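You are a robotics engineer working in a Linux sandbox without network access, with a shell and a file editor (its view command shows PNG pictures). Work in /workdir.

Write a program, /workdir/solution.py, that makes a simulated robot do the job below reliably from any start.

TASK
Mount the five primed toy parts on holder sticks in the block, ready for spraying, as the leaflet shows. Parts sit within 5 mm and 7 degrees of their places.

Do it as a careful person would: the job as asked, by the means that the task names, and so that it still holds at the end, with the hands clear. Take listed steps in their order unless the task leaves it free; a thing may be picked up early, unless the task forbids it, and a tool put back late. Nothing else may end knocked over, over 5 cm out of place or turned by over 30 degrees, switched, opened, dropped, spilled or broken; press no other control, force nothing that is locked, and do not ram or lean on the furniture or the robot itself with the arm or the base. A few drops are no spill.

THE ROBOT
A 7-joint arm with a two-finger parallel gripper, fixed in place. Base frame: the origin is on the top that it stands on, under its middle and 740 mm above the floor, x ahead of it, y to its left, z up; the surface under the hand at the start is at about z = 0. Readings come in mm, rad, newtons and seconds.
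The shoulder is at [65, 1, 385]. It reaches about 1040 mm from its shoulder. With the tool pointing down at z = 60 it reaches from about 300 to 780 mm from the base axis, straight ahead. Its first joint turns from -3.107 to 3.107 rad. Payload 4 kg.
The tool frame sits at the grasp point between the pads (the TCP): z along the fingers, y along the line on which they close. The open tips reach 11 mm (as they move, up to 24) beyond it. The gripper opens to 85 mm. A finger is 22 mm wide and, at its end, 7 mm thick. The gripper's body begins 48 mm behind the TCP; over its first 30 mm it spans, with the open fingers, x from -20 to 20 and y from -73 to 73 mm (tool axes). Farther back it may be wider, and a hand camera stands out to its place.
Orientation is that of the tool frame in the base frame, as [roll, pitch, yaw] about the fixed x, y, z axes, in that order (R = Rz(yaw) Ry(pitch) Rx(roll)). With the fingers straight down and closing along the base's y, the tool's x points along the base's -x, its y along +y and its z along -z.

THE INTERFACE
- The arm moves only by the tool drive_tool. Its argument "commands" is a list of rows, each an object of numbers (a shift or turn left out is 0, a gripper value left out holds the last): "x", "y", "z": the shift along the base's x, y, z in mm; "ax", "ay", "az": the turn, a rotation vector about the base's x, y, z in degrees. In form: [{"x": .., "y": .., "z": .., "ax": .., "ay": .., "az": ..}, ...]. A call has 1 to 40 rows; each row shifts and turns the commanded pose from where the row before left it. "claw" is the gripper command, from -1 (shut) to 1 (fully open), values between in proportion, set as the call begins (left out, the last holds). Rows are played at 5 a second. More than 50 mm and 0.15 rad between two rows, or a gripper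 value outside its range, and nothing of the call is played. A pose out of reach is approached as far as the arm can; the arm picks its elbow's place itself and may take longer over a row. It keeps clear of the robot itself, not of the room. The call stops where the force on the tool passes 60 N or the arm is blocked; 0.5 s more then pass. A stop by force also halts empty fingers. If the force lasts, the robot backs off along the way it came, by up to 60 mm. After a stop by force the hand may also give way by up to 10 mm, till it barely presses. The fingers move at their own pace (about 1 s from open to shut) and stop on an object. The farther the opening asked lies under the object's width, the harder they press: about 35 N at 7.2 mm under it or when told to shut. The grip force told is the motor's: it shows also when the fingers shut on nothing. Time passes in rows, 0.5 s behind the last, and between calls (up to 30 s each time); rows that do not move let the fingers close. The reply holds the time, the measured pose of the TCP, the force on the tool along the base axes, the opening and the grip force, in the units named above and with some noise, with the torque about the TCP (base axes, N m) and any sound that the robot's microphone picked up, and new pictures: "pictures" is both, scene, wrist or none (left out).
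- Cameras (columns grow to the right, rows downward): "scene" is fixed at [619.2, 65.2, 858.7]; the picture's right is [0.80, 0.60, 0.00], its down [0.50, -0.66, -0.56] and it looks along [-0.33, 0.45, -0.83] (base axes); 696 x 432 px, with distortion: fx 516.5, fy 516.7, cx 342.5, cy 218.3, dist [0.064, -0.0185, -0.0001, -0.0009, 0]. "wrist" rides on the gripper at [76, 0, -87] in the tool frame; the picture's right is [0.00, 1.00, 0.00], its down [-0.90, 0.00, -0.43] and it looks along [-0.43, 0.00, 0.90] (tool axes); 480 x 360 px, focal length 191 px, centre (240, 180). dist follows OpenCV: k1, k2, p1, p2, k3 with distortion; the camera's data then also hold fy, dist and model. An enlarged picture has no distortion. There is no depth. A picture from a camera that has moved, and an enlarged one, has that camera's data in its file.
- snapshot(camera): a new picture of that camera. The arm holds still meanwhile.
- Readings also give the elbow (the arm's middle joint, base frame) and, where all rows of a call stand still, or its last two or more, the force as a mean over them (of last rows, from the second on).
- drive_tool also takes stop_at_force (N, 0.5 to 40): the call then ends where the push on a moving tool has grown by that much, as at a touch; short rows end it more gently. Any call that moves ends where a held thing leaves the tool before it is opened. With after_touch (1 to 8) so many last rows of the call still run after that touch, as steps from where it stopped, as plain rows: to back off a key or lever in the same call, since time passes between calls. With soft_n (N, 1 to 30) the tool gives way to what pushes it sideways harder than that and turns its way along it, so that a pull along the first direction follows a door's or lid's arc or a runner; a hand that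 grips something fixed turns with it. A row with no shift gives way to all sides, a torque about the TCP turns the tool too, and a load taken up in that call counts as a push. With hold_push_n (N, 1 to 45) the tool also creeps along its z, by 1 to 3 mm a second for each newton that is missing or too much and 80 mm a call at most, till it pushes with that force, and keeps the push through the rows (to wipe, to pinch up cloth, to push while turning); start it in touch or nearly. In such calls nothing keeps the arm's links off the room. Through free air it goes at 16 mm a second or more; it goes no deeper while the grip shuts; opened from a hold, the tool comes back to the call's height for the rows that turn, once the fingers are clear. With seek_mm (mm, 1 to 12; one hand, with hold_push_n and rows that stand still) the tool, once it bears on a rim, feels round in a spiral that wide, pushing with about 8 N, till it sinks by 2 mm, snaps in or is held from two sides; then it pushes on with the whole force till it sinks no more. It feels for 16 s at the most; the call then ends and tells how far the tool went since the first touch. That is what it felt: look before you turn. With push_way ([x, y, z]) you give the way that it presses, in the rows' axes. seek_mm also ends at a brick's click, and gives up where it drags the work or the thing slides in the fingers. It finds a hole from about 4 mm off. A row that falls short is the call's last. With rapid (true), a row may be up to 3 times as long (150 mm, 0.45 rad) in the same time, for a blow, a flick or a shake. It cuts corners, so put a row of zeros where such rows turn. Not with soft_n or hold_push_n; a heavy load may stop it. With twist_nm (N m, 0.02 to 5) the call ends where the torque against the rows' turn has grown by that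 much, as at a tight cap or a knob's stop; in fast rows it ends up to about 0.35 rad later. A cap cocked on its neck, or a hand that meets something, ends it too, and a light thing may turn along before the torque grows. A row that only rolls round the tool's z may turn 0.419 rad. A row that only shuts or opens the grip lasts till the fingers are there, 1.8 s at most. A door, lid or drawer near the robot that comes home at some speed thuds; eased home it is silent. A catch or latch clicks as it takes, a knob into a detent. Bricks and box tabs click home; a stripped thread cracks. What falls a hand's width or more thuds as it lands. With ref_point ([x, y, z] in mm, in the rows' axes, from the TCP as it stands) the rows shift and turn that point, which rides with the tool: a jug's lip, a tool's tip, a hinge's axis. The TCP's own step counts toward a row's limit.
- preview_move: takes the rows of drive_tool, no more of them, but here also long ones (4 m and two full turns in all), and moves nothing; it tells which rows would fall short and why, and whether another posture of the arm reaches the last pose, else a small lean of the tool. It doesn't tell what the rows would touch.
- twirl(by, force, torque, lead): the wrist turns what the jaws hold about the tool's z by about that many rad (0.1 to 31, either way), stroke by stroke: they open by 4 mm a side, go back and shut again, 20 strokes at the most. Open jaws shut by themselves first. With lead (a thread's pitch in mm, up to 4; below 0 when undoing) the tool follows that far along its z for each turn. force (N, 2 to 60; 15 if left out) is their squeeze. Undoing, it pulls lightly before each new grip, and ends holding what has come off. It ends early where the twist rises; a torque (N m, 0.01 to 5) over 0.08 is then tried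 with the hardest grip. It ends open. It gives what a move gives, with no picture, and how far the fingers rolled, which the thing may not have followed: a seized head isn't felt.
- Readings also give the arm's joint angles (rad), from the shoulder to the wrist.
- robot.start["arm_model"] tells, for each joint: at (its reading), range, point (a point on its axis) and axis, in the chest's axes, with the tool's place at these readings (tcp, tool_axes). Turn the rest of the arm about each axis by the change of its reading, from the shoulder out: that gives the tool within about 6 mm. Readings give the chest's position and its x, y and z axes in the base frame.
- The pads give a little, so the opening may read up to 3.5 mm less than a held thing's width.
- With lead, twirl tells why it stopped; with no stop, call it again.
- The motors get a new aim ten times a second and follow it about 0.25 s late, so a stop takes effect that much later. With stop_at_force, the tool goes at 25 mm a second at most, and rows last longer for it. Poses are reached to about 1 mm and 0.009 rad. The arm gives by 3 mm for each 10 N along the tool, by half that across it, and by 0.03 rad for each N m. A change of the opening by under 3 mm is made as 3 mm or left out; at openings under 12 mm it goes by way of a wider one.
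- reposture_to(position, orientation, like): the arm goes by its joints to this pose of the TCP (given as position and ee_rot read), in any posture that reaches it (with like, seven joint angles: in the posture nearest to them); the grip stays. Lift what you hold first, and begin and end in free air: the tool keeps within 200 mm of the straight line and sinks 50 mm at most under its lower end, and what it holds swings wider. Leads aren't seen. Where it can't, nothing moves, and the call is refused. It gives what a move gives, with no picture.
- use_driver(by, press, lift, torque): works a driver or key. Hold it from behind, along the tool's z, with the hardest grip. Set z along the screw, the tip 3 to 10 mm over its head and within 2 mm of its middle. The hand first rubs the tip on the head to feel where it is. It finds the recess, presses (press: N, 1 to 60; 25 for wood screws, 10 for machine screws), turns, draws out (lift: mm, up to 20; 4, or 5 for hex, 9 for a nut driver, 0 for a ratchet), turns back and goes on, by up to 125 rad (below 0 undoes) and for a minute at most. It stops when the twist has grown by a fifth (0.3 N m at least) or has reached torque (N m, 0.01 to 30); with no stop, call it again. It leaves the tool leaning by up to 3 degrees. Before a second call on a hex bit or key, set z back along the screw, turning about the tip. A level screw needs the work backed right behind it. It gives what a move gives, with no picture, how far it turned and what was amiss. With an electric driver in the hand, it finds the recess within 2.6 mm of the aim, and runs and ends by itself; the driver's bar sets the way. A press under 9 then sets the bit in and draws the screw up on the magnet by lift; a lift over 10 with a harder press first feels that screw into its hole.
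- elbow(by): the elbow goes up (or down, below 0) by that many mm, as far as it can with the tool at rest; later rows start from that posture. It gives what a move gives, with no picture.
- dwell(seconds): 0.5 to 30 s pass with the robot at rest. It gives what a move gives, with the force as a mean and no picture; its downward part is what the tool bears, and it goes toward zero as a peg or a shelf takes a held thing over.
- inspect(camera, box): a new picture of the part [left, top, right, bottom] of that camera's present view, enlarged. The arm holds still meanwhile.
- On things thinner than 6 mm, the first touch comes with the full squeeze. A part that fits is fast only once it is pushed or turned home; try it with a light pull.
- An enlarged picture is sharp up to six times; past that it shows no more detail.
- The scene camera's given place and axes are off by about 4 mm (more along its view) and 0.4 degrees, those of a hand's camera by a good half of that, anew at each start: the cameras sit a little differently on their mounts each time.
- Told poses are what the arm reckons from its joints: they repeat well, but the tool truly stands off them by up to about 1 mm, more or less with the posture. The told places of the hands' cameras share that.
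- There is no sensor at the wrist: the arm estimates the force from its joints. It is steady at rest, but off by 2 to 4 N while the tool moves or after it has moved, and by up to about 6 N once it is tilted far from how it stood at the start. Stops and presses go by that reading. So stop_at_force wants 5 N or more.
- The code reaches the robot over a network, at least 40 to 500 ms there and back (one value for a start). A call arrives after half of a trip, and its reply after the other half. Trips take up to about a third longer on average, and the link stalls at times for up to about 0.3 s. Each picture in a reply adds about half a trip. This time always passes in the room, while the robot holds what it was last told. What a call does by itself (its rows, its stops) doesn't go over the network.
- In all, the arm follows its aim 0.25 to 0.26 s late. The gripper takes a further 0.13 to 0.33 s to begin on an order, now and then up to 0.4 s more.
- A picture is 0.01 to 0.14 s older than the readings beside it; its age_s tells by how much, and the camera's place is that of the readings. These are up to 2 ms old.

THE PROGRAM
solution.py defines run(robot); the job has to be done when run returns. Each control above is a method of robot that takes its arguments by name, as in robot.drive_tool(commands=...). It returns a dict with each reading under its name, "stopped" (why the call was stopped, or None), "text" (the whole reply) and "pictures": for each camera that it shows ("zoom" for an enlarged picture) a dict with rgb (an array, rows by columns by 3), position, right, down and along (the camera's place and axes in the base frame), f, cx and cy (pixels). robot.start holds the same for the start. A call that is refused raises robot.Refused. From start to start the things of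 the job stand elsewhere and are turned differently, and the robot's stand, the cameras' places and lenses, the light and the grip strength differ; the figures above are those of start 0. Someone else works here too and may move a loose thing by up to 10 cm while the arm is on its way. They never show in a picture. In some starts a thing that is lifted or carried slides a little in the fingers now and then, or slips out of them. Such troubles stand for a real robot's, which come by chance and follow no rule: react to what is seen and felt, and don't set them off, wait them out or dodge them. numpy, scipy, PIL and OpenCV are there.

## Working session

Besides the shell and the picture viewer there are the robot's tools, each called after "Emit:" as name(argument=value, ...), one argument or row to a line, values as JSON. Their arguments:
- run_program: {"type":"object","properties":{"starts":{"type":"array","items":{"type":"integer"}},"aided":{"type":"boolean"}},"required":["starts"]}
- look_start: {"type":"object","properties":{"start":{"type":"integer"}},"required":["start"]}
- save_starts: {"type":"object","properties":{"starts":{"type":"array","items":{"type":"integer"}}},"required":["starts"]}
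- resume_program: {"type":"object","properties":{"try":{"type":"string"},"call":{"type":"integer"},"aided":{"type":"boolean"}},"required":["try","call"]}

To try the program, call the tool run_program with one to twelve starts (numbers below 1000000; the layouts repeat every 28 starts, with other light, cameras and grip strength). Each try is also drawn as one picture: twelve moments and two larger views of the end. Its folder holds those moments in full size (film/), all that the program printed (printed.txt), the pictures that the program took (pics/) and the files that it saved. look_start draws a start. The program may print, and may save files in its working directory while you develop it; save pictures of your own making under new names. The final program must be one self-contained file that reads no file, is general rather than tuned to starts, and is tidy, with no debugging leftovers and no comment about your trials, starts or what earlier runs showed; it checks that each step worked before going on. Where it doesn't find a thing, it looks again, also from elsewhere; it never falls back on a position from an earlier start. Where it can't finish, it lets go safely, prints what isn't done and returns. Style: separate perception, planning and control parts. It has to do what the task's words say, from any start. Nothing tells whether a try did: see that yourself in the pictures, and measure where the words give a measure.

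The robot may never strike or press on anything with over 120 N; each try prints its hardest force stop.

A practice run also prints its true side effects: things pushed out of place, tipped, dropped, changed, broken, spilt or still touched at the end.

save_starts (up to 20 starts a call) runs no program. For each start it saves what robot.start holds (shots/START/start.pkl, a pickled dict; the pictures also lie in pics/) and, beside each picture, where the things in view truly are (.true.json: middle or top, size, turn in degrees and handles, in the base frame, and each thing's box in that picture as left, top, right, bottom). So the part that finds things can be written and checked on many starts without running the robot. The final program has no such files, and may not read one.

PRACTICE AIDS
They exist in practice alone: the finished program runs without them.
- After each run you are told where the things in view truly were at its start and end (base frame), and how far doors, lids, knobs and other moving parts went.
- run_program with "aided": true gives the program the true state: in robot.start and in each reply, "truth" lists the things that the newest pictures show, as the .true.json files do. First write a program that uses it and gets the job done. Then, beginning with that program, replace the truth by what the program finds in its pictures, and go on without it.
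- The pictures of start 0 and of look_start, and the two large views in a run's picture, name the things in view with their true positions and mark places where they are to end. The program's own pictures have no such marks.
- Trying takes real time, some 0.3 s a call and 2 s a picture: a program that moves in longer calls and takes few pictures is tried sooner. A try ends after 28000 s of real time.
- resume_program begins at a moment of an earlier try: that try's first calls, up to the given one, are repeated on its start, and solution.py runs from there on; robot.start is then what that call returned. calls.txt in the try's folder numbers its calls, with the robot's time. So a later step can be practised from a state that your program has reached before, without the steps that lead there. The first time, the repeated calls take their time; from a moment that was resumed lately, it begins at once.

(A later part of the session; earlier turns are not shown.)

```bash
cd /workdir; sed -n 1,330p src/2_perception.py
```

```text
# ======================================================================================================================
# Perception
# ======================================================================================================================

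@dataclass(eq=False)
class Camera:
    name: str
    pose: np.ndarray = field(default_factory=lambda: np.eye(4))  # its true pose in the frame of the told one


class Lens:
    """A camera's projection at one moment, and the solids that may hide things from it."""

    def __init__(self, picture, camera, blinds=()):
        self.camera, self.blinds, self.range_map = camera, list(blinds), None
        self.told = pose_of(picture["position"], np.array([picture[k] for k in ("right", "down", "along")]).T)
        self.focal = np.array([picture["f"], picture.get("fy", picture["f"])])
        self.centre = np.array([picture["cx"], picture["cy"]]) - 0.5
        self.bend = picture.get("dist", (0, 0))[:2]
        self.size = np.array(picture["rgb"].shape[1::-1])

    @property
    def pose(self):
        return self.told @ self.camera.pose

    @property
    def eye(self):
        return place_of(self.pose)

    def project(self, points):
        local = (points - self.eye) @ self.pose[:3, :3]
        flat = np.clip(local[..., :2] / np.maximum(local[..., 2:], 1), -2, 2)
        square = np.minimum(dot(flat, flat), 1)[..., None]
        return flat * (1 + square * (self.bend[0] + square * self.bend[1])) * self.focal + self.centre

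    def pixel_size(self, points):
        return np.maximum((points - self.eye) @ axis_of(self.pose), 1) / self.focal[0]

    def frames(self, pixels, margin=2):
        x, y = np.moveaxis(pixels, -1, 0)
        return (x > margin) & (y > margin) & (x < self.size[0] - 1 - margin) & (y < self.size[1] - 1 - margin)

    def add_blinds(self, boxes):
        self.blinds, self.range_map = self.blinds + boxes, None

    def free_range(self, rays):
        return np.min([np.full(rays.shape[:-1], 1e4)] + [blind.entry(self.eye, rays) for blind in self.blinds], 0)

    def sees(self, points, balls=()):
        """Whether points are in the picture, and hidden neither by the blinds nor by the balls."""
        pixels, distance = self.project(points), np.sqrt(dot(points - self.eye, points - self.eye))
        if distance.size > 2000:
            if self.range_map is None:
                flat = (np.moveaxis(np.mgrid[2:self.size[0]:4, 2:self.size[1]:4], 0, -1) - self.centre) / self.focal
                self.range_map = self.free_range(unit(np.insert(flat, 2, 1, -1) @ self.pose[:3, :3].T))
            cells = np.clip(pixels.astype(int) // 4, 0, np.subtract(self.range_map.shape, 1))
            return self.frames(pixels) & (self.range_map[cells[..., 0], cells[..., 1]] > distance - 5)
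        rays = (points - self.eye) / distance[..., None]
        seen = self.frames(pixels) & (self.free_range(rays) > distance - 1)
        if len(balls):
            offsets = balls[:, :3] - self.eye
            along = rays @ offsets.T
            inside = balls[:, 3] ** 2 - dot(offsets, offsets) + along ** 2
            seen &= ~((inside > 0) & (along > 0) & (along - np.sqrt(abs(inside)) < distance[..., None])).any(-1)
        return seen


class View(Lens):
    """A picture, as brightness and two hues whose steps don't depend on the exposure."""
    OPPONENTS = np.array([[0.2, 0.3, 0.1], [1.5, -1.5, 0], [0.5, 0.5, -1]], np.float32).T

    def __init__(self, picture, camera, blinds=()):
        super().__init__(picture, camera, blinds)
        self.colour = np.log(picture["rgb"].astype(np.float32) + 25) @ self.OPPONENTS
        self.smooth = cv2.GaussianBlur(self.colour, (0, 0), 0.8)
        self.edge_maps = {}

    @staticmethod
    def sample(image, pixels):
        flat = pixels.reshape(-1, 2).astype(np.float32)
        rows = np.resize(flat, (len(flat) // 1024 + 1, 1024, 2))
        values = cv2.remap(image, rows, None, cv2.INTER_LINEAR, borderMode=cv2.BORDER_REPLICATE)
        return values.reshape(-1, image.shape[2])[:len(flat)].reshape(pixels.shape[:-1] + image.shape[2:])

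    def colour_at(self, points):
        return self.sample(self.smooth, self.project(points))

    def edge_map(self, blur):
        """The edges' directions as doubled angles, spread by about that many pixels; faint edges count less."""
        step = int(np.clip(np.round(2 * np.log2(blur)), 0, 8))
        if step not in self.edge_maps:
            blur = 2 ** (step / 2)
            smooth = cv2.GaussianBlur(self.colour, (0, 0), 0.7 + 0.2 * blur)
            gx, gy = (cv2.Sobel(smooth, -1, *order, scale=1 / 8) for order in ((1, 0), (0, 1)))
            tensor = np.dstack([dot(gx, gx) - dot(gy, gy), 2 * dot(gx, gy), dot(gx, gx) + dot(gy, gy)])
            tensor = cv2.GaussianBlur(tensor, (0, 0), blur)
            self.edge_maps[step] = tensor[..., :2] / (tensor[..., 2:] + 4e-4 / blur)
        return self.edge_maps[step]

    def agreement(self, points, tangents, slack):
        """From -1 to 1: whether the picture has an edge of that direction within some mm of each point."""
        pixels = self.project(points)
        x, y = np.moveaxis(unit(np.cross(points - self.eye, tangents) @ self.pose[:3, :2]), -1, 0)
        edges = self.sample(self.edge_map(slack / np.median(self.pixel_size(points.reshape(-1, 3)[::17]))), pixels)
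        return edges[..., 0] * (x * x - y * y) + edges[..., 1] * 2 * x * y

    def across(self, points, tangents):
        return unit(np.cross(points - self.eye, tangents))

    def edge_offsets(self, points, tangents, reach):
        """How far across its tangent the likeliest edge lies from each point, and how clear that edge is (0 to 1)."""
        pixel, normals = self.pixel_size(points)[:, None], self.across(points, tangents)
        reach = np.maximum(reach, 2.0 * pixel)
        steps = np.linspace(-1, 1, 2 * int(min(np.median(reach / pixel), 30) * 1.5) + 5) * (reach + pixel)
        lines = points[:, None] + normals[:, None] * steps[..., None]
        colours = np.mean([self.colour_at(lines + (tangents * pixel * side)[:, None]) for side in (-1.2, 0, 1.2)], 0)
        pitch = steps[:, 1:2] - steps[:, :1]
        slope = np.linalg.norm(np.gradient(colours, axis=1), axis=-1) * pixel / pitch
        before, here, after = slope[:, :-2], slope[:, 1:-1], slope[:, 2:]
        peaks = np.where((here >= before) & (here > after), here, 0)
        best = np.arange(len(points)), (np.sqrt(peaks) * np.exp(-(steps[:, 1:-1] / reach) ** 2)).argmax(1)
        between = 0.5 * (after - before)[best] / np.maximum((2 * here - before - after)[best], 1e-9)
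        return steps[:, 1:-1][best] + np.clip(between, -1, 1) * pitch[:, 0], peaks[best] ** 2 / (peaks[best] ** 2 + 6e-4)


@lru_cache(maxsize=None)
def lathe_surface(kind):
    """A net of points and normals over a turned thing. Sharp corners get a fan of normals."""
    corners = np.vstack([[0, 0], kind.profile, [0, kind.length]])
    sides = np.diff(corners, axis=0)
    slopes = np.arctan2(-sides[:, 0], sides[:, 1])
    bends = np.r_[0, np.diff(slopes), 0]
    rounded = np.where(abs(bends) < np.radians(25), bends / 2, 0)
    rows = []
    for i, side in enumerate(sides):
        begin, end = slopes[i] - rounded[i], slopes[i] + rounded[i + 1]
        rows += [[*corners[i] + side * t, begin + (end - begin) * t]
                 for t in np.linspace(0, 1, int(np.linalg.norm(side) / 3) + 2)]
    radius, height, slope = np.array(rows).T[:, :, None, None]
    spokes = circle(1, 0, 24)[0]
    return radius * spokes + height * UP, np.cos(slope) * spokes + np.sin(slope) * UP


def lathe_outline(kind, eye):
    """Points and tangents of a turned thing's silhouette and marks, seen from a place in its frame."""
    points, normals = lathe_surface(kind)
    net = np.concatenate([points, normals, dot(normals, eye - points)[..., None]], -1)
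    found = []
    for a, b in ((net[:-1], net[1:]), (net, np.roll(net, 1, 1))):
        turning = a[..., 6] * b[..., 6] < 0
        a, b = a[turning], b[turning]
        found.append(a + (b - a) * a[:, 6:] / (a[:, 6:] - b[:, 6:]))
    found = np.vstack(found)
    edges = [(found[:, :3], unit(np.cross(found[:, 3:6], found[:, :3] - eye)))]
    edges += [circle(r, h * UP, 12) for r, h, way in kind.marks if way * unit(eye - h * UP)[2] > 0.25]
    points, tangents = map(np.vstack, zip(*edges))
    towards = points[:, None] + unit(eye - points)[:, None] * np.geomspace(1, kind.length, 24)[:, None]
    hidden = np.hypot(towards[..., 0], towards[..., 1]) < kind.radius_at(towards[..., 2]) - 0.4
    points, tangents = points[~hidden.any(1)], tangents[~hidden.any(1)]
    spaced = np.unique(np.round(unit(points - eye) * np.linalg.norm(eye) / 1.5), axis=0, return_index=True)[1]
    return points[spaced], tangents[spaced]


def slab_outline(kind, eye):
    """Points and tangents of a slab's edges and holes, seen from a place in its frame."""
    solid = kind.solid
    ends, eye = np.array([solid.low, solid.high]), carried(inverse(solid.frame), [eye])[0]
    facing = np.array([eye < ends[0], eye > ends[1]])
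    edges = [circle(HOLE_RADIUS, hole, 10) for hole in kind.holes]
    for (along, a, b), i, j in product(((0, 1, 2), (1, 0, 2), (2, 0, 1)), (0, 1), (0, 1)):
        if (b == 2 and j == 1) if kind.top_only else (facing[i, a] or facing[j, b]):
            count = int((ends[1, along] - ends[0, along]) ** 0.7 / 3) + 1
            points = np.zeros((count, 3))
            points[:, along] = np.linspace(*ends[:, along], 2 * count + 1)[1::2]
            points[:, a], points[:, b] = ends[i, a], ends[j, b]
            edges.append((points, np.tile(np.eye(3)[along], (count, 1))))
    points, tangents = map(np.vstack, zip(*edges))
    return carried(solid.frame, points), tangents @ solid.frame[:3, :3].T


def outline(kind, pose, lens):
    """Points and tangents of the edges that a thing in that pose shows to a camera."""
    trace = lathe_outline if isinstance(kind, Lathe) else slab_outline
    points, tangents = trace(kind, carried(inverse(pose), [lens.eye])[0])
    return carried(pose, points), tangents @ pose[:3, :3].T


def seen_outline(thing, lens, others=()):
    """The part of a thing's outline that isn't hidden, also by other things, and its share of the whole."""
    points, tangents = outline(thing.kind, thing.pose, lens)
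    seen = lens.sees(points, balls_of(t for t in others if t is not thing))
    return points[seen], tangents[seen], seen.mean()


def match_of(thing, views, others=(), slack=0.6):
    """How well the pictures bear out a thing's outline (up to 1), and how many whole views of it they add up to."""
    total = shown = 0.0
    for view in views:
        points, tangents, share = seen_outline(thing, view, others)
        if share:
            offset, _ = view.edge_offsets(points, tangents, 2 * slack)
            nearness = np.exp(-(offset / np.hypot(slack, 0.7 * view.pixel_size(points))) ** 2)
            total, shown = total + share * (view.agreement(points, tangents, slack) * nearness).mean(), shown + share
    return total / max(shown, 0.2), shown


def sweep(kind, poses, shifts, views, slack, keep=1):
    """The best matches among all the poses, each shifted in all the ways."""
    total, shown = np.zeros((2, len(poses), len(shifts)))
    for view, (i, pose) in product(views, enumerate(poses)):
        framed = np.flatnonzero(view.frames(view.project(Thing(kind, pose).middle + shifts), margin=-150))
        if len(framed):
            points, tangents = outline(kind, pose, view)
            points = points + shifts[framed, None]
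            seen = view.sees(points)
            total[i, framed] += (view.agreement(points, tangents, slack) * seen).mean(1)
            shown[i, framed] += seen.mean(1)
    scores = total / (shown + 0.5)
    best = np.unravel_index(np.argsort(-scores, axis=None)[:keep], scores.shape)
    return [Thing(kind, shifted(poses[i], shifts[j]), scores[i, j]) for i, j in zip(*best)]


def grid(reach, pitch, heights=(0,)):
    """Level shifts within a square."""
    x, y = (np.arange(-(r // pitch), r // pitch + 1) * pitch for r in np.broadcast_to(reach, 2))
    return np.array(list(product(x, y, heights)), float)


@dataclass
class Play:
    """How far a fit may plausibly shift (mm) and turn (degrees) a thing or a camera, along and about given axes."""
    shift: tuple
    rotation: tuple
    axes: np.ndarray = field(default_factory=lambda: np.eye(3))

    @property
    def basis(self):
        return np.kron(np.eye(2), self.axes) * np.r_[self.shift, np.radians(self.rotation)]


ON_THE_LEVEL = Play((15, 15, 0), (0, 0, 10))
FIXED = Play((0, 0, 0), (0, 0, 0))
SCENE_CAMERA_PLAY = Play((4, 4, 6), (0.4, 0.4, 0.4))
HAND_CAMERA_PLAY = Play((2.5, 2.5, 3.5), (0.3, 0.3, 0.3))


def fit(plays, views, reaches, others=()):
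    """Moves things and cameras, each within its play, till the things' outlines lie on the pictures' edges."""
    bodies = list(plays)
    things = [b for b in bodies if isinstance(b, Thing)]
    spent = np.zeros(6 * len(bodies))
    for reach in reaches:
        slopes, offsets, weights = [], [], []
        for view, thing in product(views, things):
            points, tangents, share = seen_outline(thing, view, others)
            if not share:
                continue
            normals = view.across(points, tangents)
            offset, clarity = view.edge_offsets(points, tangents, reach)
            slope = np.zeros((len(points), len(bodies), 6))
            slope[:, bodies.index(thing)] = np.c_[normals, np.cross(points - thing.middle, normals)] @ plays[thing].basis
            if view.camera in plays:
                twist = np.c_[normals, np.cross(points - view.eye, normals)] @ np.kron(np.eye(2), view.pose[:3, :3])
                slope[:, bodies.index(view.camera)] = -twist @ plays[view.camera].basis
            noise = np.hypot(0.25 + 0.25 * reach, 0.5 * view.pixel_size(points))
            slopes.append(slope.reshape(len(points), -1) / noise[:, None])
            offsets.append(offset / noise)
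            weights.append(clarity * min(1, 30 / len(points)))
        if not slopes:
            break
        slopes, offsets, weights = map(np.concatenate, (slopes, offsets, weights))
        step = np.zeros_like(spent)
        for width in (4, 2, 1.2, 0.8):
            weighted = slopes.T * (weights / (1 + ((offsets - slopes @ step) / width) ** 2) ** 2)
            step = np.linalg.solve(weighted @ slopes + np.eye(len(step)), weighted @ offsets - spent)
        spent += step
        for body, move in zip(bodies, step.reshape(-1, 6)):
            shift, rotation = np.split(plays[body].basis @ move, 2)
            if isinstance(body, Camera):
                body.pose = body.pose @ pose_of(shift, turn(rotation))
            else:
                body.pose = pose_of(body.middle + shift, turn(rotation)) @ shifted(body.pose, -body.middle)
    for thing in things:
        thing.match, thing.shown = match_of(thing, views, others)


def best_fit(guesses, views, reaches, play=ON_THE_LEVEL, others=()):
    for guess in guesses:
        fit({guess: play}, views, reaches, others)
    return max(guesses, key=lambda thing: thing.match)


def all_round(pitch, span=360):
    return yawed(np.radians(np.arange(0, span, pitch)))


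def spaced(things, gap):
    """The best matches that keep a gap between them."""
    kept = []
    for thing in sorted(things, key=lambda t: -t.match):
        if all(np.linalg.norm(thing.middle - other.middle) > gap for other in kept):
            kept.append(thing)
    return kept


def free_play(thing, shift, degrees):
    """The play of a turned thing that may shift and tilt in any way."""
    return Play((shift,) * 3, (degrees, degrees, 0), thing.pose[:3, :3])


def mark_match(kind, poses, views):
    """How clearly the circles on a turned thing's end faces show, summed over the views, for each of the poses."""
    total = np.zeros(len(poses))
    for view, (radius, height, way) in product(views, kind.marks):
        points, tangents = circle(radius, height * UP, 16)
        points, tangents = carried(poses, points), tangents @ np.swapaxes(poses[:, :3, :3], 1, 2)
        facing = way * dot(unit(view.eye - points.mean(1)), axis_of(poses)) > 0.25
        total += facing * (view.agreement(points, tangents, 0.5) * view.sees(points)).mean(1)
    return total


def evidence_for(thing, views, others=()):
    """What speaks for a turned thing's pose. Its marks are faint, so they count apart from its silhouette."""
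    match, shown = match_of(Thing(thing.kind.unmarked, thing.pose), views, others)
    return shown * (match - 0.2) + 0.4 * mark_match(thing.kind, thing.pose[None], views)[0]


def turned_about(pose, pivot, vectors):
    return pose_of(pivot, turn(vectors)) @ shifted(pose, -pivot)
```

```bash
cd /workdir; sed -n 330,610p src/2_perception.py; cat src/4_control.py
```

```text
def best_of_each_tilt(guesses):
    return sorted({axis_of(g.pose).tobytes(): g for g in reversed(guesses)}.values(), key=lambda g: -g.match)


def retilted(part, views, others=()):
    """A part with its tilt searched anew. It is nearly a ball, so a fit alone may come to rest at a wrong tilt."""
    kind, centre, nudges = part.kind, part.middle + axis_of(part.pose), np.vstack([np.zeros(3), np.eye(3), -np.eye(3)])
    coarse, fine = (turned_about(part.pose, centre, np.radians(grid(30, pitch)) @ part.pose[:3, :3].T) for pitch in (5, 1))
    poses = [guess.pose for guess in best_of_each_tilt(sweep(kind.unmarked, coarse, nudges, views, 0.8, keep=60))[:3]]
    poses += [fine[mark_match(kind, fine, [view]).argmax()] for view in views]
    guesses = [Thing(kind, pose) for pose in poses]
    for guess in guesses:
        fit({guess: free_play(guess, 2, 5)}, views, (2, 1.5, 1, 0.7), others)
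    return max([part] + guesses, key=lambda guess: evidence_for(guess, views, others) + 0.1 * (guess is part))


def find_board(views):
    guesses = sweep(BOARD, pose_of(UP * BOARD_TOP, all_round(4, 180)), grid(900, 25), views, 12, keep=6)
    return best_fit(guesses, views, (25, 15, 8, 4, 2), Play((15, 15, 3), (0.3, 0.3, 10)))


def tints(spots, views, board):
    """How the colour at each spot differs from the board's, in each view; not a number where it is hidden."""
    wood, steps = carried(board.pose, grid((320, 130), 20)), []
    for view in views:
        seen = view.sees(wood)
        step = view.colour_at(spots) - np.median(view.colour_at(wood[seen] if seen.any() else wood), 0)
        steps.append(np.where(view.sees(spots)[..., None] & (seen.sum() > 20), step, np.nan))
    return np.array(steps)


def find_block(views, board, former=None):
    """The block is redder than the board. It is taken to have turned by less than a right angle since it was seen."""
    places = carried(board.pose, grid((380, 200), 8, [BLOCK_TOP - BOARD_TOP]))
    redness = tints(places[:, None] + grid(24, 12), views, board)[..., 1]
    red_share = (redness > 0.09).sum((0, 2)) / (np.isfinite(redness).sum((0, 2)) + 5)
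    turns = all_round(6)
    if former:
        turns = turns[turns[:, :, 0] @ former.pose[:3, 0] > 0]
    guesses = spaced(sweep(BLOCK, pose_of(rotation=turns), places[np.argsort(-red_share)[:400]], views, 4, keep=30), 15)[:3]
    if not former:
        guesses += [Thing(BLOCK, guess.pose @ pose_of(rotation=yawed(np.pi))) for guess in guesses]
    return best_fit(guesses, views, (12, 8, 4, 2, 1))


def find_leaflet(views, board):
    """The leaflet is a sheet that faces the first view, paler than the board and not darker."""
    def merits(things):
        face = carried(LEAFLET.solid.frame, grid((200, 140), 40) + [0, 148, 0])
        steps = tints(carried(np.array([t.pose for t in things]), face), views, board)
        paper = ((steps[..., 0] > -0.08) & (steps[..., 2] < -0.2)).sum((0, 2))
        return paper / (np.isfinite(steps[..., 0]).sum((0, 2)) + 10) + [t.match for t in things]

    turns = all_round(4)
    turns = turns[turns[:, :, 1] @ unit((board.middle - views[0].eye) * [1, 1, 0]) > 0.1]
    guesses = sweep(LEAFLET, pose_of(board.middle * [1, 1, 0], turns), grid(510, 15), views, 8, keep=200)
    guesses = [guesses[i] for i in np.argsort(-merits(guesses))[:10]]
    best_fit(guesses, views, (15, 10, 6, 4, 2), Play((15, 15, 3), (1, 1, 10)))
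    return guesses[merits(guesses).argmax()]


def round_spots(views, world):
    """Places on the board and the table round it that hold a pale ball of a part's size."""
    spots = []
    for tile in carried(world.board.pose, grid((480, 160), 160)):
        places = tile + grid(80, 5) @ world.board.pose[:3, :3].T
        places[:, 2] = world.floor_at(places) - 3
        spots += sweep(BALL, [pose_of(tile)], places - tile, views, 2.5, keep=40)
    others = list(world.mounted.values())
    spots = [s for s in spaced(spots, 30)[:12] if s.match > 0.25 and world.block.solid.distance(s.middle) > 10]
    for spot in spots:
        fit({spot: Play((5, 5, 5), (0, 0, 0))}, views, (5, 3), others)
    return [s.middle for s in spots if whiteness(s.middle, views, world.board) is not None]


def whiteness(middle, views, board):
    """Above zero for the bodies' warm white, below it for the heads' grey, None for other colours."""
    steps = tints(middle + grid(6, 6) + UP * 5, views, board).reshape(-1, 3)
    steps = steps[steps[:, 2] < -0.18]
    if len(steps) < 5:
        return None
    brightness, _, yellow = np.median(steps, 0)
    return float(np.clip(brightness - 0.06 + 3 * (yellow + 0.365), -0.1, 0.1))


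def socket_darkness(part, views):
    """From -1 to 1: whether a part's socket, where it faces a camera, looks darker than the foot round it."""
    spots, votes = carried(part.pose, np.vstack([[0, 0, 0], circle(10.5, 0, 6)[0]])), []
    for view in views:
        if dot(unit(spots[0] - view.eye), axis_of(part.pose)) > 0.3 and view.sees(spots).all():
            brightness = view.colour_at(spots)[:, 0]
            votes.append(np.clip((np.median(brightness[1:]) - brightness[0]) / 0.1 - 1, -1, 1))
    return np.mean(votes) if votes else 0.0


def identify_part(middle, views, world, kinds=PARTS, white=0.0, others=()):
    """The kind and the pose that best explain a ball at a place: upright unless the pictures say otherwise."""
    tilts = np.concatenate([all_round(20) @ pitched(np.radians(tilt)) for tilt in (35, 70, 100, 125)])
    options = []
    for kind in kinds:
        colour = white if kind is BODY else -white
        upright = sweep(kind, [pose_of(middle * [1, 1, 0] + UP * world.floor_at(middle))], grid(6, 2), views, 1.5)[0]
        fit({upright: Play((5, 5, 0.7), (0, 0, 0))}, views, (4, 2, 1), others)
        options.append((upright.match + colour + 0.06, upright))
        if upright.match < 0.7:
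            poses = pose_of(middle - tilts[:, :, 2] * (kind.waist + 1), tilts)
            guesses = best_of_each_tilt(sweep(kind, poses, grid(2.5, 2.5, (-2.5, 0, 2.5)), views, 1.5, keep=40))
            for guess in sorted(guesses, key=lambda g: -g.match - 0.1 * socket_darkness(g, views))[:3]:
                fit({guess: free_play(guess, 5, 20)}, views, (5, 3, 2, 1), others)
                if degrees_between(axis_of(guess.pose), UP) > 12:
                    options.append((guess.match + colour + 0.1 * socket_darkness(guess, views), guess))
    part = max(options, key=lambda option: option[0])[1]
    return retilted(part, views, others) if degrees_between(axis_of(part.pose), UP) > 12 else part


def cork_spots(views, world):
    """Places on the board and the table round it that are redder than the board, as a cork is."""
    spots = carried(world.board.pose, grid((560, 240), 3))
    spots[:, 2] = world.floor_at(spots) + 11
    spots = spots[world.block.solid.distance(spots) > 12]
    redness = np.clip(tints(spots, views, world.board)[..., 1], 0, 0.3)
    redness = np.nansum(redness, 0) / (np.isfinite(redness).sum(0) + 0.3)
    spots, redness, found = spots[redness > 0.08], redness[redness > 0.08], []
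    while len(spots) and len(found) < 10:
        best = max(KDTree(spots).query_ball_point(spots, 8), key=lambda near: redness[near].sum())
        if redness[best].sum() < 1.2:
            break
        found.append(np.average(spots[best], 0, redness[best]))
        far = np.linalg.norm(spots - found[-1], axis=1) > 18
        spots, redness = spots[far], redness[far]
    return found


def on_axis(thing, heights):
    return carried(thing.pose, np.outer(heights, UP))


def rod_contrast(stick, heights, views):
    """The colour of a stick's rod at some heights, less the colour beside it."""
    points, steps = on_axis(stick, heights), [np.zeros(3)]
    for view in views:
        aside = 8 * view.across(points, axis_of(stick.pose))
        step = view.colour_at(points) - (view.colour_at(points + aside) + view.colour_at(points - aside)) / 2
        steps += list(step[view.sees(points)])
    return np.median(steps, 0)


def is_stick_coloured(stick, views, board):
    """Whether a stick's cork is redder than the board, and its rod isn't."""
    cork, rod = (tints(on_axis(stick, stick.kind.length - depths), views, board)[..., 1]
                 for depths in (np.arange(4, 15, 2), np.arange(34, 64, 3)))
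    return 2 * (cork > 0.1).sum() > (cork <= 0.1).sum() and (rod < 0.07).sum() > (rod >= 0.07).sum()


def resloped(stick, views, others=()):
    """A lying stick with its slope searched anew if it matches poorly: either end may rest on something."""
    if stick.match > 0.42:
        return stick
    cork, level = on_axis(stick, [stick.kind.length - 11])[0], unit(np.cross(axis_of(stick.pose), UP))
    poses = turned_about(stick.pose, cork, np.radians(grid((24, 8), 4)[:, :2]) @ [level, UP])
    guesses = sweep(stick.kind, poses, grid(6, 3, range(-6, 13, 3)), views, 1.5, keep=3)
    best = best_fit(guesses, views, (3, 2, 1.5, 1), free_play(stick, 4, 3), others)
    return best if best.match > stick.match + 0.06 else stick


def identify_stick(cork, views, others=()):
    """The kind and the pose that best explain a lying stick with its cork at a place."""
    def lying(kind, rotations):
        return pose_of(cork - rotations[:, :, 2] * (kind.length - 11), rotations)

    rough = sweep(SHORT, lying(SHORT, all_round(5) @ pitched(np.pi / 2)), grid(3, 3), views, 2.5)[0]
    turns = np.concatenate([yawed(np.radians([-3, 0, 3])) @ rough.pose[:3, :3] @ pitched(dip) for dip in (0, -0.06)])
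    long, short = (sweep(kind, lying(kind, turns), grid(4, 2, (-2, 0, 2)), views, 1.2)[0] for kind in (LONG, SHORT))
    for stick in (long, short):
        fit({stick: free_play(stick, 4, 3)}, views, (3, 2, 1.5, 1), others)
    return long_or_short(long, resloped(short, views, others), views, others)


def long_or_short(long, short, views, others):
    """Of two guesses for one stick, the one that ends where its rod does."""
    surplus = LONG.length - SHORT.length
    lengthened = Thing(LONG, short.pose @ pose_of(-UP * surplus))
    long = best_fit([long, lengthened], views, (3, 2, 1.5, 1), free_play(short, 4, 3), others)
    end, rest = (rod_contrast(long, np.arange(4, 32, 3) + begin, views) for begin in (0, surplus + 16))
    goes_on = np.clip(end @ rest / (rest @ rest + 1e-6), 0, 1)
    return long if goes_on - 0.5 + 2 * (long.match / max(short.match, 0.1) - 0.88) > 0 else short


def sticks_at_block(kind, views, world, others):
    """The best matches for a stick that lies on the block or leans on it."""
    block, guesses = world.block, []
    places = carried(block.pose, grid((210, 150), 4)) * [1, 1, 0]
    floors, distances = world.floor_at(places), block.solid.distance(places + UP * (BLOCK_TOP - 10))
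    for tilt in [kind.lying_tilt] + [np.radians(90 + way * slope) for way in (-1, 1) for slope in range(21, 66, 6)]:
        near = (floors == BLOCK_TOP) if tilt == kind.lying_tilt else (floors < BLOCK_TOP) & (distances < 50 * abs(np.tan(tilt)) + 10)
        for rotation in all_round(6) @ pitched(tilt):
            axis = rotation[:, 2]
            pose = pose_of(-axis * [1, 1, 0] * kind.length * (axis[2] < 0) + UP * kind.depth_under(axis), rotation)
            shifts, balls = places[near] + np.outer(floors[near], UP), Thing(kind, pose).balls()[::2]
            gaps = (block.solid.distance(balls[:, :3] + shifts[:, None]) - balls[:, 3]).min(1)
            guesses += sweep(kind, [pose], shifts[abs(gaps) < 2.5], views, 2.5)
    guesses = sorted(guesses, key=lambda guess: -guess.match)[:24]
    for guess in guesses:
        fit({guess: free_play(guess, 4, 4)}, views, (4, 3, 2, 1), others)
    return spaced([guess for guess in guesses if guess.shown > 0.8], 20)


def find_rack(board, sticks):
    """The rack's frame: the board's, with x towards its far end and with the lanes where the sticks lie."""
    along, across, _ = carried(inverse(board.pose), [stick.middle for stick in sticks]).T
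    aside = np.median((across + LANE / 2) % LANE - LANE / 2)
    return board.pose @ pose_of((0, aside, 0), yawed(np.pi * (np.median(along) > 0)))


def follow(thing, views, others=()):
    """A thing found again within a few mm of where it was."""
    guesses = [Thing(thing.kind, thing.pose), sweep(thing.kind, [thing.pose], grid(6, 2), views, 1.2)[0]]
    best_fit(guesses, views, (3, 2, 1, 0.7), free_play(thing, 2, 1.5), [t for t in others if t is not thing])
    return max(guesses, key=lambda guess: guess.evidence)


def held_play(tool, scale=1.0):
    """A held thing slides between the pads and turns about the closing line, and hardly otherwise."""
    return Play((2 * scale, 0.8, 2 * scale), (1, 2 * scale, 1), tool[:3, :3])


def slid_guesses(thing, tool, views, angles, across):
    """The best matches for a held thing that has turned between the pads by one of the angles, and slid."""
    kind, axis, closing, guesses = thing.kind, axis_of(thing.pose), tool[:3, 1], []
    pivot = place_of(thing.pose) + axis * dot(place_of(tool) + axis_of(tool) * 10 - place_of(thing.pose), axis)
    for pose in turned_about(thing.pose, pivot, np.outer(np.radians(angles), closing)):
        plane = np.array([axis_of(pose), unit(np.cross(closing, axis_of(pose))), closing])
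        shifts = grid((78 if kind in STICKS else 12, across), 3) @ plane
        shifts = shifts[can_be_held(kind, inverse(tool) @ shifted(pose, shifts))]
        guesses += sweep(kind, [pose], shifts, views, 1.5, keep=3)
    return sorted(guesses, key=lambda guess: -guess.match)


def find_held(thing, tool, views):
    """A held thing found again. It counts as having slid or turned only if that explains the pictures much better."""
    kind = thing.kind
    best = best_fit([Thing(kind, thing.pose)], views, (3, 2, 1, 0.7), held_play(tool))
    to_beat = evidence_for(best, views) + 0.06
    searches = ([0], 0 if kind in STICKS else 6, 0.4), (range(-48, 49, 6), 9, 0.25), (range(-120, 121, 4), 18, 0.0)
    for angles, across, enough in searches:
        for guess in slid_guesses(thing, tool, views, angles, across)[:3 + across // 3]:
            fit({guess: held_play(tool, 2)}, views, (4, 2, 1, 0.7))
            evidence = evidence_for(guess, views)
            if evidence > to_beat and is_borne_out(guess, views, 0.25) and can_be_held(kind, inverse(tool) @ guess.pose):
                best, to_beat = guess, evidence
        if min(clear_matches(best, views), default=1) > enough:
            break
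    return retilted(best, views) if kind in PARTS else best


def clear_matches(thing, views):
    """A thing's match in each view that shows a fair part of it."""
    return [match for match, shown in (match_of(thing, [view]) for view in views) if shown >= 0.1]


def is_refuted(thing, views):
    return min(clear_matches(thing, views), default=1) < 0.17


def is_borne_out(thing, views, least):
    return min(clear_matches(thing, views), default=0) > least


def has_gone(thing, views, others):
    """Whether a camera looks at a thing's place and none sees it there."""
    looks = [match_of(thing, [view], others, slack=1.5) for view in views]
    return any(shown > 0.75 for _, shown in looks) and not any(match > 0.25 for match, _ in looks)
# ======================================================================================================================
# Control
# ======================================================================================================================

class Trouble(Exception):
    """A step didn't work out."""


class Arm:
    """Moves the arm and the fingers, and keeps their latest readings."""

    def __init__(self, robot):
        self.robot = robot
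        self.kinematics = Kinematics(robot.start)
        self.read(robot.start)

    def read(self, reply):
        self.pose = pose_of(reply["position"], Rotation.from_euler("xyz", reply["ee_rot"]).as_matrix())
        self.angles = np.array(reply["joint angles"])
        self.opening, self.stopped, self.force = reply["opening"], reply["stopped"], np.linalg.norm(reply["force"])

    def glide(self, target, pace=20.0, **options):
        """Goes straight to a pose nearby, by `pace` mm a row. Returns whether nothing stopped it."""
        shift, rotation = pose_error(self.pose, target)
        count = int(min(max(np.linalg.norm(shift) / pace, np.linalg.norm(rotation) / 0.08) + 1, 38))
        row = dict(zip(("x", "y", "z", "ax", "ay", "az"), map(float, np.r_[shift, np.degrees(rotation)] / count)))
        self.read(self.robot.drive_tool(commands=[row] * count + [{"x": 0.0}], **options))
        return not self.stopped

    def settle(self, target):
        """Goes to a pose nearby and corrects what is left, unless it touches something. Returns whether it got there."""
        for _ in range(3):
            if self.force > 10 or not self.glide(target):
                return False
            shift, rotation = map(np.linalg.norm, pose_error(self.pose, target))
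            if shift < 0.4 and rotation < 0.006:
                break
        return shift < 1.5 and rotation < 0.025

    def swing(self, angles, splits=2):
        """Moves the joints straight to the angles: in halves if that is refused, and by rows where a short piece is.
        Returns whether it got there."""
        pose = self.kinematics.forward(angles)[0]
        try:
            self.read(self.robot.reposture_to(position=place_of(pose).tolist(), like=angles.tolist(),
                                              orientation=Rotation.from_matrix(pose[:3, :3]).as_euler("xyz").tolist()))
        except self.robot.Refused:
            if not splits:
                return self.glide(pose) and abs(self.angles - angles).max() < 0.6
            return self.swing((self.angles + angles) / 2, splits - 1) and self.swing(angles, splits - 1)
        return not self.stopped

    def open_to(self, width):
        self.read(self.robot.drive_tool(commands=[{"x": 0.0}], claw=float(np.clip(width / 42.5 - 1, -1, 1))))

    def solids(self):
        """The hand and the arm as boxes."""
        fingers, rest = hand_boxes(self.opening)
        boxes = [b.grown(1.5).moved(self.pose) for b in fingers + rest + [HAND_CAMERA_BOX]]
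        joints = [self.kinematics.shoulder, *self.kinematics.links(self.angles)[1:]]
        for a, b in zip(joints, joints[1:]):
            frame = pose_of(a, aligning(UP, unit(b - a)))
            boxes.append(box((-55, 55), (-55, 55), (-45, np.linalg.norm(b - a) + 45), frame))
        return boxes + [ARM_BASE]


class Eyes:
    """Takes pictures with the two cameras."""

    def __init__(self, robot, arm):
        self.robot, self.arm = robot, arm
        self.scene, self.wrist = Camera("scene"), Camera("wrist")
        self.wrist_mount = inverse(arm.pose) @ self.lens(self.wrist, as_at_start=True).told

    def lens(self, camera, as_at_start=False):
        lens = Lens(self.robot.start["pictures"][camera.name], camera, self.arm.solids())
        if camera is self.wrist and not as_at_start:
            lens.told = self.arm.pose @ self.wrist_mount
        return lens

    def look(self, camera, points=None, margin=15.0):
        """A new picture, enlarged to show the points and some mm round them."""
        lens = self.lens(camera)
        if points is not None:
            pixels, rim = lens.project(points), margin / lens.pixel_size(points)[:, None]
            low, high = np.clip([(pixels - rim).min(0), (pixels + rim).max(0)], 0, lens.size)
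            size = lens.size * max(((high - low) / lens.size).max(), 1 / 6)
            if size[0] < 0.93 * lens.size[0]:
                corner = np.clip((low + high - size) / 2, 0, lens.size - size)
                reply = self.robot.inspect(camera=camera.name, box=np.round([*corner, *corner + size]).astype(int).tolist())
                return View(reply["pictures"]["zoom"], camera, lens.blinds)
        return View(self.robot.snapshot(camera=camera.name)["pictures"][camera.name], camera, lens.blinds)
```

```bash
cd /workdir; cat dev.py; cat wrapper.py; cat ed.py; cat toff.py; cat viz.py | head -80; ls runs | tail -30
```

```text
"""Development wrapper: logs what the job does and keeps every view with the fits made on it."""
import sys,time,pickle,traceback; sys.path.insert(0,'/workdir')
import sol, viz
from viz import *
TROUBLES=6; LOG=None; T0=time.time()
def log(*a):
    print(f'{time.time()-T0:5.0f}',*a,file=LOG,flush=True)
def fmt(x):
    if isinstance(x,Thing): return f'{x.kind.name[:5]}@{x.middle.round(1)}t{degrees_between(axis_of(x.pose),UP):.1f}m{x.match:.2f}s{x.shown:.1f}'
    return str(x)
STATE={'n':0,'depth':0,'job':None}
def save(tag,views,things,others=()):
    ims=[]
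    for v in views[:6]:
        im=draw(v,things,balls=()); ims.append(cv2.resize(im,(int(im.shape[1]*360/im.shape[0]),360),interpolation=cv2.INTER_AREA))
    STATE['n']+=1; name=f'o{STATE["n"]:03d}_{tag}'; mont(ims,min(len(ims),3),name+'.jpg'); return name
def wrap_fn(name,views_at):
    f=getattr(sol,name)
    def g(*a,**k):
        r=f(*a,**k); vs=a[views_at]
        extra=''
        if name in('find_held','follow'): extra='moved '+str((r.middle-a[0].middle).round(1))+f' {degrees_between(axis_of(r.pose),axis_of(a[0].pose)):.1f}deg per view '+str(np.round([match_of(r,[v]) for v in vs],2).tolist())
        tag=save(name,vs,[r]); log('   ',name,fmt(r),extra,tag)
        if name in('find_block','find_leaflet'): pickle.dump(dict(views=[pack(v) for v in vs],board=a[1].pose),open(tag+'.pkl','wb'))
        if name=='find_held': pickle.dump(dict(kind=a[0].kind.name,pose=a[0].pose,tool=a[1],views=[pack(v) for v in vs]),open(tag+'.pkl','wb'))
        return r
    setattr(sol,name,g)
for n,i in (('find_board',0),('find_block',0),('find_leaflet',0),('identify_part',1),('identify_stick',1),('follow',1),('find_held',2)): wrap_fn(n,i)
_rs=sol.round_spots
def rs_(views,world):
    r=_rs(views,world); STATE['n']+=1
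    pickle.dump(dict(views=[pack(v) for v in views],world=pack_world(world)),open(f'o{STATE["n"]:03d}_stock.pkl','wb')); return r
sol.round_spots=rs_
_fit=sol.fit
def fit_(plays,views,reaches,others=()):
    before={b:b.pose.copy() for b in plays}; _fit(plays,views,reaches,others)
    if len(plays)>1:
        th=[b for b in plays if isinstance(b,Thing)]
        log('    joint',' | '.join((fmt(b) if b in th else b.name)+' d'+str((place_of(b.pose)-place_of(before[b])).round(1))+f'{np.degrees(np.linalg.norm(pose_error(b.pose,before[b])[1])):.1f}' for b in plays),save('joint',views,th))
sol.fit=fit_
_gone=sol.has_gone
def gone_(thing,views,others):
    r=_gone(thing,views,others); looks=[match_of(thing,[v],others,slack=1.5) for v in views]
    if r or (max(l[1] for l in looks)>.75 and max(l[0] for l in looks)<.35): log('    gone?',r,fmt(thing),np.round(looks,2).tolist(),save('gone',views,[thing]))
    return r
sol.has_gone=gone_
def wrap_m(cls,name,after=None):
    f=getattr(cls,name)
    def g(self,*a,**k):
        if not after: log(name,*[fmt(x) if isinstance(x,Thing) else getattr(x,'name',x if isinstance(x,(int,float)) else '') for x in a])
        r=f(self,*a,**k)
        if after: after(self,r,*a,**k)
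        return r
    setattr(cls,name,g)
for n in ('survey','get_bearings','fetch','mount','set_down','wind_up','examine_held'): wrap_m(Job,n)
wrap_m(Job,'measure_held',lambda s,r,v:s.in_doubt and log('  DOUBT'))
FORCE_EXAMINE=False; SEEN_KINDS=set()
def force(s,r,kind):
    if FORCE_EXAMINE and r and kind not in SEEN_KINDS: SEEN_KINDS.add(kind); s.in_doubt=True
wrap_m(Job,'fetch',force)
wrap_m(Job,'take_stock',lambda s,r:log('  stock',[fmt(t) for t in s.world.loose],[(k[0].name[:5],k[1]) for k in s.world.mounted]))
wrap_m(Job,'travel',lambda s,r,st:log(f'  travel cost {st.cost:.1f} tilt {degrees_between(axis_of(st.pose),-UP):.0f}',s.arm.angles))
wrap_m(Job,'push_home',lambda s,r,mouth,seat:log('  push',r,'foot-seat',(place_of(s.carried_thing().pose)-seat).round(1),'F',STATE['last'].get('force')))
wrap_m(Job,'book',lambda s,r,t,hole:log('  book',t.kind.name,hole,(t.kind,hole) in s.world.mounted,(t.middle-s.world.seat(t.kind,hole)-UP*t.kind.waist).round(1),f'{degrees_between(axis_of(t.pose),UP):.1f}'))
DROPS={}; TRIP=[0]
def inject(name,where):
    f=getattr(Job,name)
    def g(self,*a,**k):
        d=DROPS.get(TRIP[0])
        if where=='pick': TRIP[0]+=1; r=f(self,*a,**k); d=DROPS.get(TRIP[0])
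        if d and d[0]==where and self.held:
            del DROPS[TRIP[0]]; log('INJECT DROP',d)
            to=np.array(d[1],float)@(self.world.block.pose[:3,:3].T if where=='seat' else np.eye(3))
            self.arm.glide(shifted(self.arm.pose,to))
            if len(d)>2: self.arm.glide(turned_about(self.arm.pose,place_of(self.arm.pose),self.arm.pose[:3,1]*d[2]))
            self.arm.open_to(open_width(self.held.kind)); self.arm.open_to(0); self.check_grip()
        return r if where=='pick' else f(self,*a,**k)
    setattr(Job,name,g)
inject('fetch','pick'); inject('sight_seat','seat')
_sab=sol.sticks_at_block
def sab_(kind,views,world,others):
    r=_sab(kind,views,world,others); log('    at_block',[fmt(t) for t in r[:3]],save('at_block',views,r[:3])); return r
sol.sticks_at_block=sab_
class Spy:
    def __init__(s,r): s.r=r; s.start=r.start; s.Refused=r.Refused; s.n=0
    def __getattr__(s,name):
        f=getattr(s.r,name)
        def g(**k):
            s.n+=1
            try: r=f(**k)
            except s.r.Refused as e: log(f'   #{s.n} REFUSED',name,str(e)[:200]); raise
            if 'position' in r:
                STATE['last']=r
                keys=('time_s','position','ee_rot','force','ft_torque','opening','grasp_force','joint angles','elbow','chest','joints allow')
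                extra=[l for l in r['text'].split('\n') if l and not l.startswith(keys)] if name!='snapshot' else []
                extra=[l for l in extra if not l.startswith(('mean force','stopped in','stops so far'))]
                if r['stopped'] or 'claw' in k or extra or max(map(abs,r['force']))>9: log(f'   #{s.n} {name} t{r["time_s"]:.0f}',r['position'],'open',r['opening'],'F',r['force'],(r['stopped'] or '')[:70],' '.join(l for l in extra if not l.startswith(('mean force','stopped in')))[:200])
            return r
        return g
def run(robot):
    global LOG,T0
    LOG=open('log.txt','w'); T0=time.time(); said=[]
    def say(*a): log('PRINT',*a); said.append(' '.join(map(str,a)))
    sol.print=say; Job.MOST_TROUBLES=TROUBLES
    try: sol.run(Spy(robot))
    except Exception: log(traceback.format_exc()); print(traceback.format_exc()[-600:])
    print('; '.join(s for s in said if not s.startswith('Mounted')),f'[{time.time()-T0:.0f}s]')
import sys; sys.path.insert(0,'/workdir')
from dev import run
def sub(path,a,b):
    path='/workdir/src/'+{'m':'1_model','v':'2_perception','p':'3_planning','c':'4_control','j':'5_job'}[path]+'.py' if len(path)==1 else path
    s=open(path).read(); assert s.count(a)==1,(s.count(a),path,a); open(path,'w').write(s.replace(a,b))
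def between(path,a,b,new):
    path='/workdir/src/'+{'m':'1_model','v':'2_perception','p':'3_planning','c':'4_control','j':'5_job'}[path]+'.py' if len(path)==1 else path
    s=open(path).read(); assert s.count(a)==1,(s.count(a),a); i=s.index(a); j=s.index(b,i+1) if b else len(s); open(path,'w').write(s[:i]+new+s[j:])
import json,pickle,time,sys,numpy as np
from sol import *
np.set_printoptions(precision=2,suppress=True,linewidth=170)
NAMES={'long holder stick':LONG,'short holder stick':SHORT,'primed toy head':HEAD,'primed toy body':BODY}
def truth_of(i):
    a=json.load(open(f'/workdir/shots/{i}/pics/000_scene.true.json'))['things']; b=json.load(open(f'/workdir/shots/{i}/pics/000_wrist.true.json'))['things']
    return a+[x for x in b if x['name'] not in [y['name'] for y in a]]
def world_of(t,s=None):
    g=lambda n:[x for x in t if n in x['name']]
    L=sorted(g('long'),key=lambda x:0); ya=np.radians(L[0]['yaw']-90); d=np.array([np.cos(ya),np.sin(ya),0])
    c=np.mean([x['centre'] for x in L],0)+210*d; c[2]=12
    w=World(Thing(BOARD,pose_of(c,yawed(ya))))
    w.rack=w.board.pose
    b=g('block')[0]; w.block=Thing(BLOCK,pose_of(np.add(b['centre'],[0,0,20]),yawed(np.radians(b['yaw']))))
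    if g('leaflet'):
        l=g('leaflet')[0]; R=yawed(np.radians(l['yaw'])); w.leaflet=Thing(LEAFLET,pose_of(np.array(l['centre'])*[1,1,0]-R[:,1]*96.5,R))
    elif s:
        w.leaflet=find_leaflet([View(s['pictures']['scene'],Camera('scene'))],w.board)
    for x in t:
        k=NAMES.get(x['name'])
        if k in STICKS:
            w.loose.append(Thing(k,pose_of(np.array(x['centre'])+d*k.length/2,aligning(UP,-d))))
        elif k:
            ax=UP if not x['tilt'] else yawed(np.radians(x['yaw']))@turn([0,np.radians(x['tilt']),0])@UP
            w.loose.append(Thing(k,pose_of(np.array(x['centre'])-ax*k.length/2,aligning(UP,ax))))
    return w
SHOW=False
def simulate(i,w=None,dump=True):
    s=pickle.load(open(f'/workdir/shots/{i}/start.pkl','rb')); K=Kinematics(s); P=Planner(K,Lens(s['pictures']['scene'],Camera('scene'))); w=w or world_of(truth_of(i),s); q=np.array(s['joint angles'])
    t0=time.time(); out=[]
    q=P.viewpoint(Space(w),w.board.middle,450,yaw_of(w.board.pose)+np.array([0,np.pi]),0,q).angles
    def route(tag,*a):
        r=P.route(Space(w,ground=UNDER_PART_HEIGHT),*a)
        if not r:
            out.append(tag)
            if dump: print(tag,i,a[0],a[1],P.room_along(Space(w),np.array(a[:2]),a[2],a[3] if len(a)>3 else None))
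        return r
    for trip in range(16):
        at={t.kind for t in w.loose}; kind=next((k for k in KIT if k in at and w.free_holes(k)),None)
        if not kind: break
        g=P.choose_grasp(w,kind,q)
        if not g:
            out.append(f'{kind.name[0].upper()}-NOGRASP'); w.loose.remove(next(t for t in w.loose if t.kind is kind)); continue
        route('NOR1',q,g.stance.angles,open_width(kind))
        w.loose.remove(g.thing); held=g.held
        hole,st=P.delivery(w,held,g.stance.angles,True)
        route('NOR2',g.stance.angles,st.angles,kind.width,held)
        out.append(f"{kind.name[0].upper()}{hole if hole is not None else 'SET'}:{g.stance.cost:.1f}+{st.cost:.1f}({degrees_between(axis_of(g.stance.pose),-UP):.0f}/{degrees_between(axis_of(st.pose),-UP):.0f})")
        q=st.angles
        if SHOW:
            t1=time.time(); sh=P.showing(w,held,q); out.append('NOSHOW' if not sh else f'[{sh.cost:.1f}]')
            if sh: route('NOR3',q,sh.angles,kind.width,held)
        if hole is None: w.loose.append(Thing(kind,st.pose@held.pose))
        else: w.mounted[kind,hole]=Thing(kind,pose_of(w.seat(kind,hole)))
    print(i,f'{time.time()-t0:.0f}s',' '.join(out),flush=True)
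if __name__=='__main__':
  for i in map(int,sys.argv[1:]): simulate(i)
import cv2,numpy as np,json,pickle
import sol
from sol import *
from mont import mont
np.set_printoptions(precision=2,suppress=True,linewidth=170)
def pic(path):
    d=json.load(open(path.replace('.png','.json'))); d={k:(np.array(v) if isinstance(v,list) else v) for k,v in d.items()}
    d['rgb']=cv2.imread(path)[:,:,::-1].copy(); return d
def draw(view,things,rgb=None,scale=1,balls=(),crop=None):
    if rgb is None: rgb=view.rgb
    im=cv2.resize(rgb[:,:,::-1],None,fx=scale,fy=scale,interpolation=cv2.INTER_CUBIC).copy()
    allp=[]
    for t in things:
        p,tg=outline(t.kind,t.pose,view); s=view.sees(p,balls); u=(view.project(p)+.5)*scale-.5
        allp.append(u)
        for x,ok in zip(u,s):
            if abs(x).max()<1e4: cv2.circle(im,tuple(int(round(v*8)) for v in x),8,(0,255,0) if ok else (0,0,255),-1,cv2.LINE_AA,3)
        x=u.min(0)
        if abs(x).max()<1e4: cv2.putText(im,f'{t.kind.name[:2]}{t.match:.2f}',(int(x[0]),int(x[1])-3),0,.4,(255,0,0),1)
    if crop is not None:
        u=np.vstack(allp); a=np.maximum(u.min(0)-crop,0).astype(int); b=(u.max(0)+crop).astype(int); im=im[a[1]:b[1],a[0]:b[0]]
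    return im
_init=View.__init__
def _keep(self,picture,*a,**k):
    _init(self,picture,*a,**k); self.rgb=picture['rgb']; self.picture=picture
View.__init__=_keep
def load_log(path):
    log=pickle.load(open(path+'/log.pkl','rb')); cams={'scene':Camera('scene'),'wrist':Camera('wrist')}
    for e in log:
        e['view']=View(e['picture'],cams[e['cam']],[Box(*b) for b in e['blinds']])
    return log,cams

def pack(v): return dict(picture=v.picture,cam=(v.camera.name,v.camera.pose),blinds=[(b.frame,b.low,b.high) for b in v.blinds])
def unpack(d): return View(d['picture'],Camera(*d['cam']),[Box(*b) for b in d['blinds']])
KINDS={k.name:k for k in KIT}
ALLK={k.name:k for k in list(KIT)+[BOARD,BLOCK,LEAFLET]}
def pack_world(w):
    p=lambda t:t and (t.kind.name,t.pose)
    return dict(board=p(w.board),leaflet=p(w.leaflet),block=p(w.block),rack=w.rack,loose=[p(t) for t in w.loose],mounted={(k.name,h):p(t) for (k,h),t in w.mounted.items()})
def unpack_world(d):
    u=lambda t:t and Thing(ALLK[t[0]],t[1])
    return World(u(d['board']),u(d['leaflet']),u(d['block']),d['rack'] if isinstance(d['rack'],np.ndarray) else (d['board'][1]@pose_of((0,-4,0)) if d['rack'] else None),[u(t) for t in d['loose']],{(ALLK[k],h):u(t) for (k,h),t in d['mounted'].items()})
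015_start12
015_start27
015_start6
015_start8
016_start27
016_start6
017_start16
018_start16
019_start16
020_start16
021_start15
021_start27
021_start3
021_start8
022_start34
022_start36
022_start40
022_start43
023_start6
024_start40
025_start28
025_start29
025_start54
025_start62
025_start64
025_start68
026_start13
026_start20
027_start2
027_start7
```

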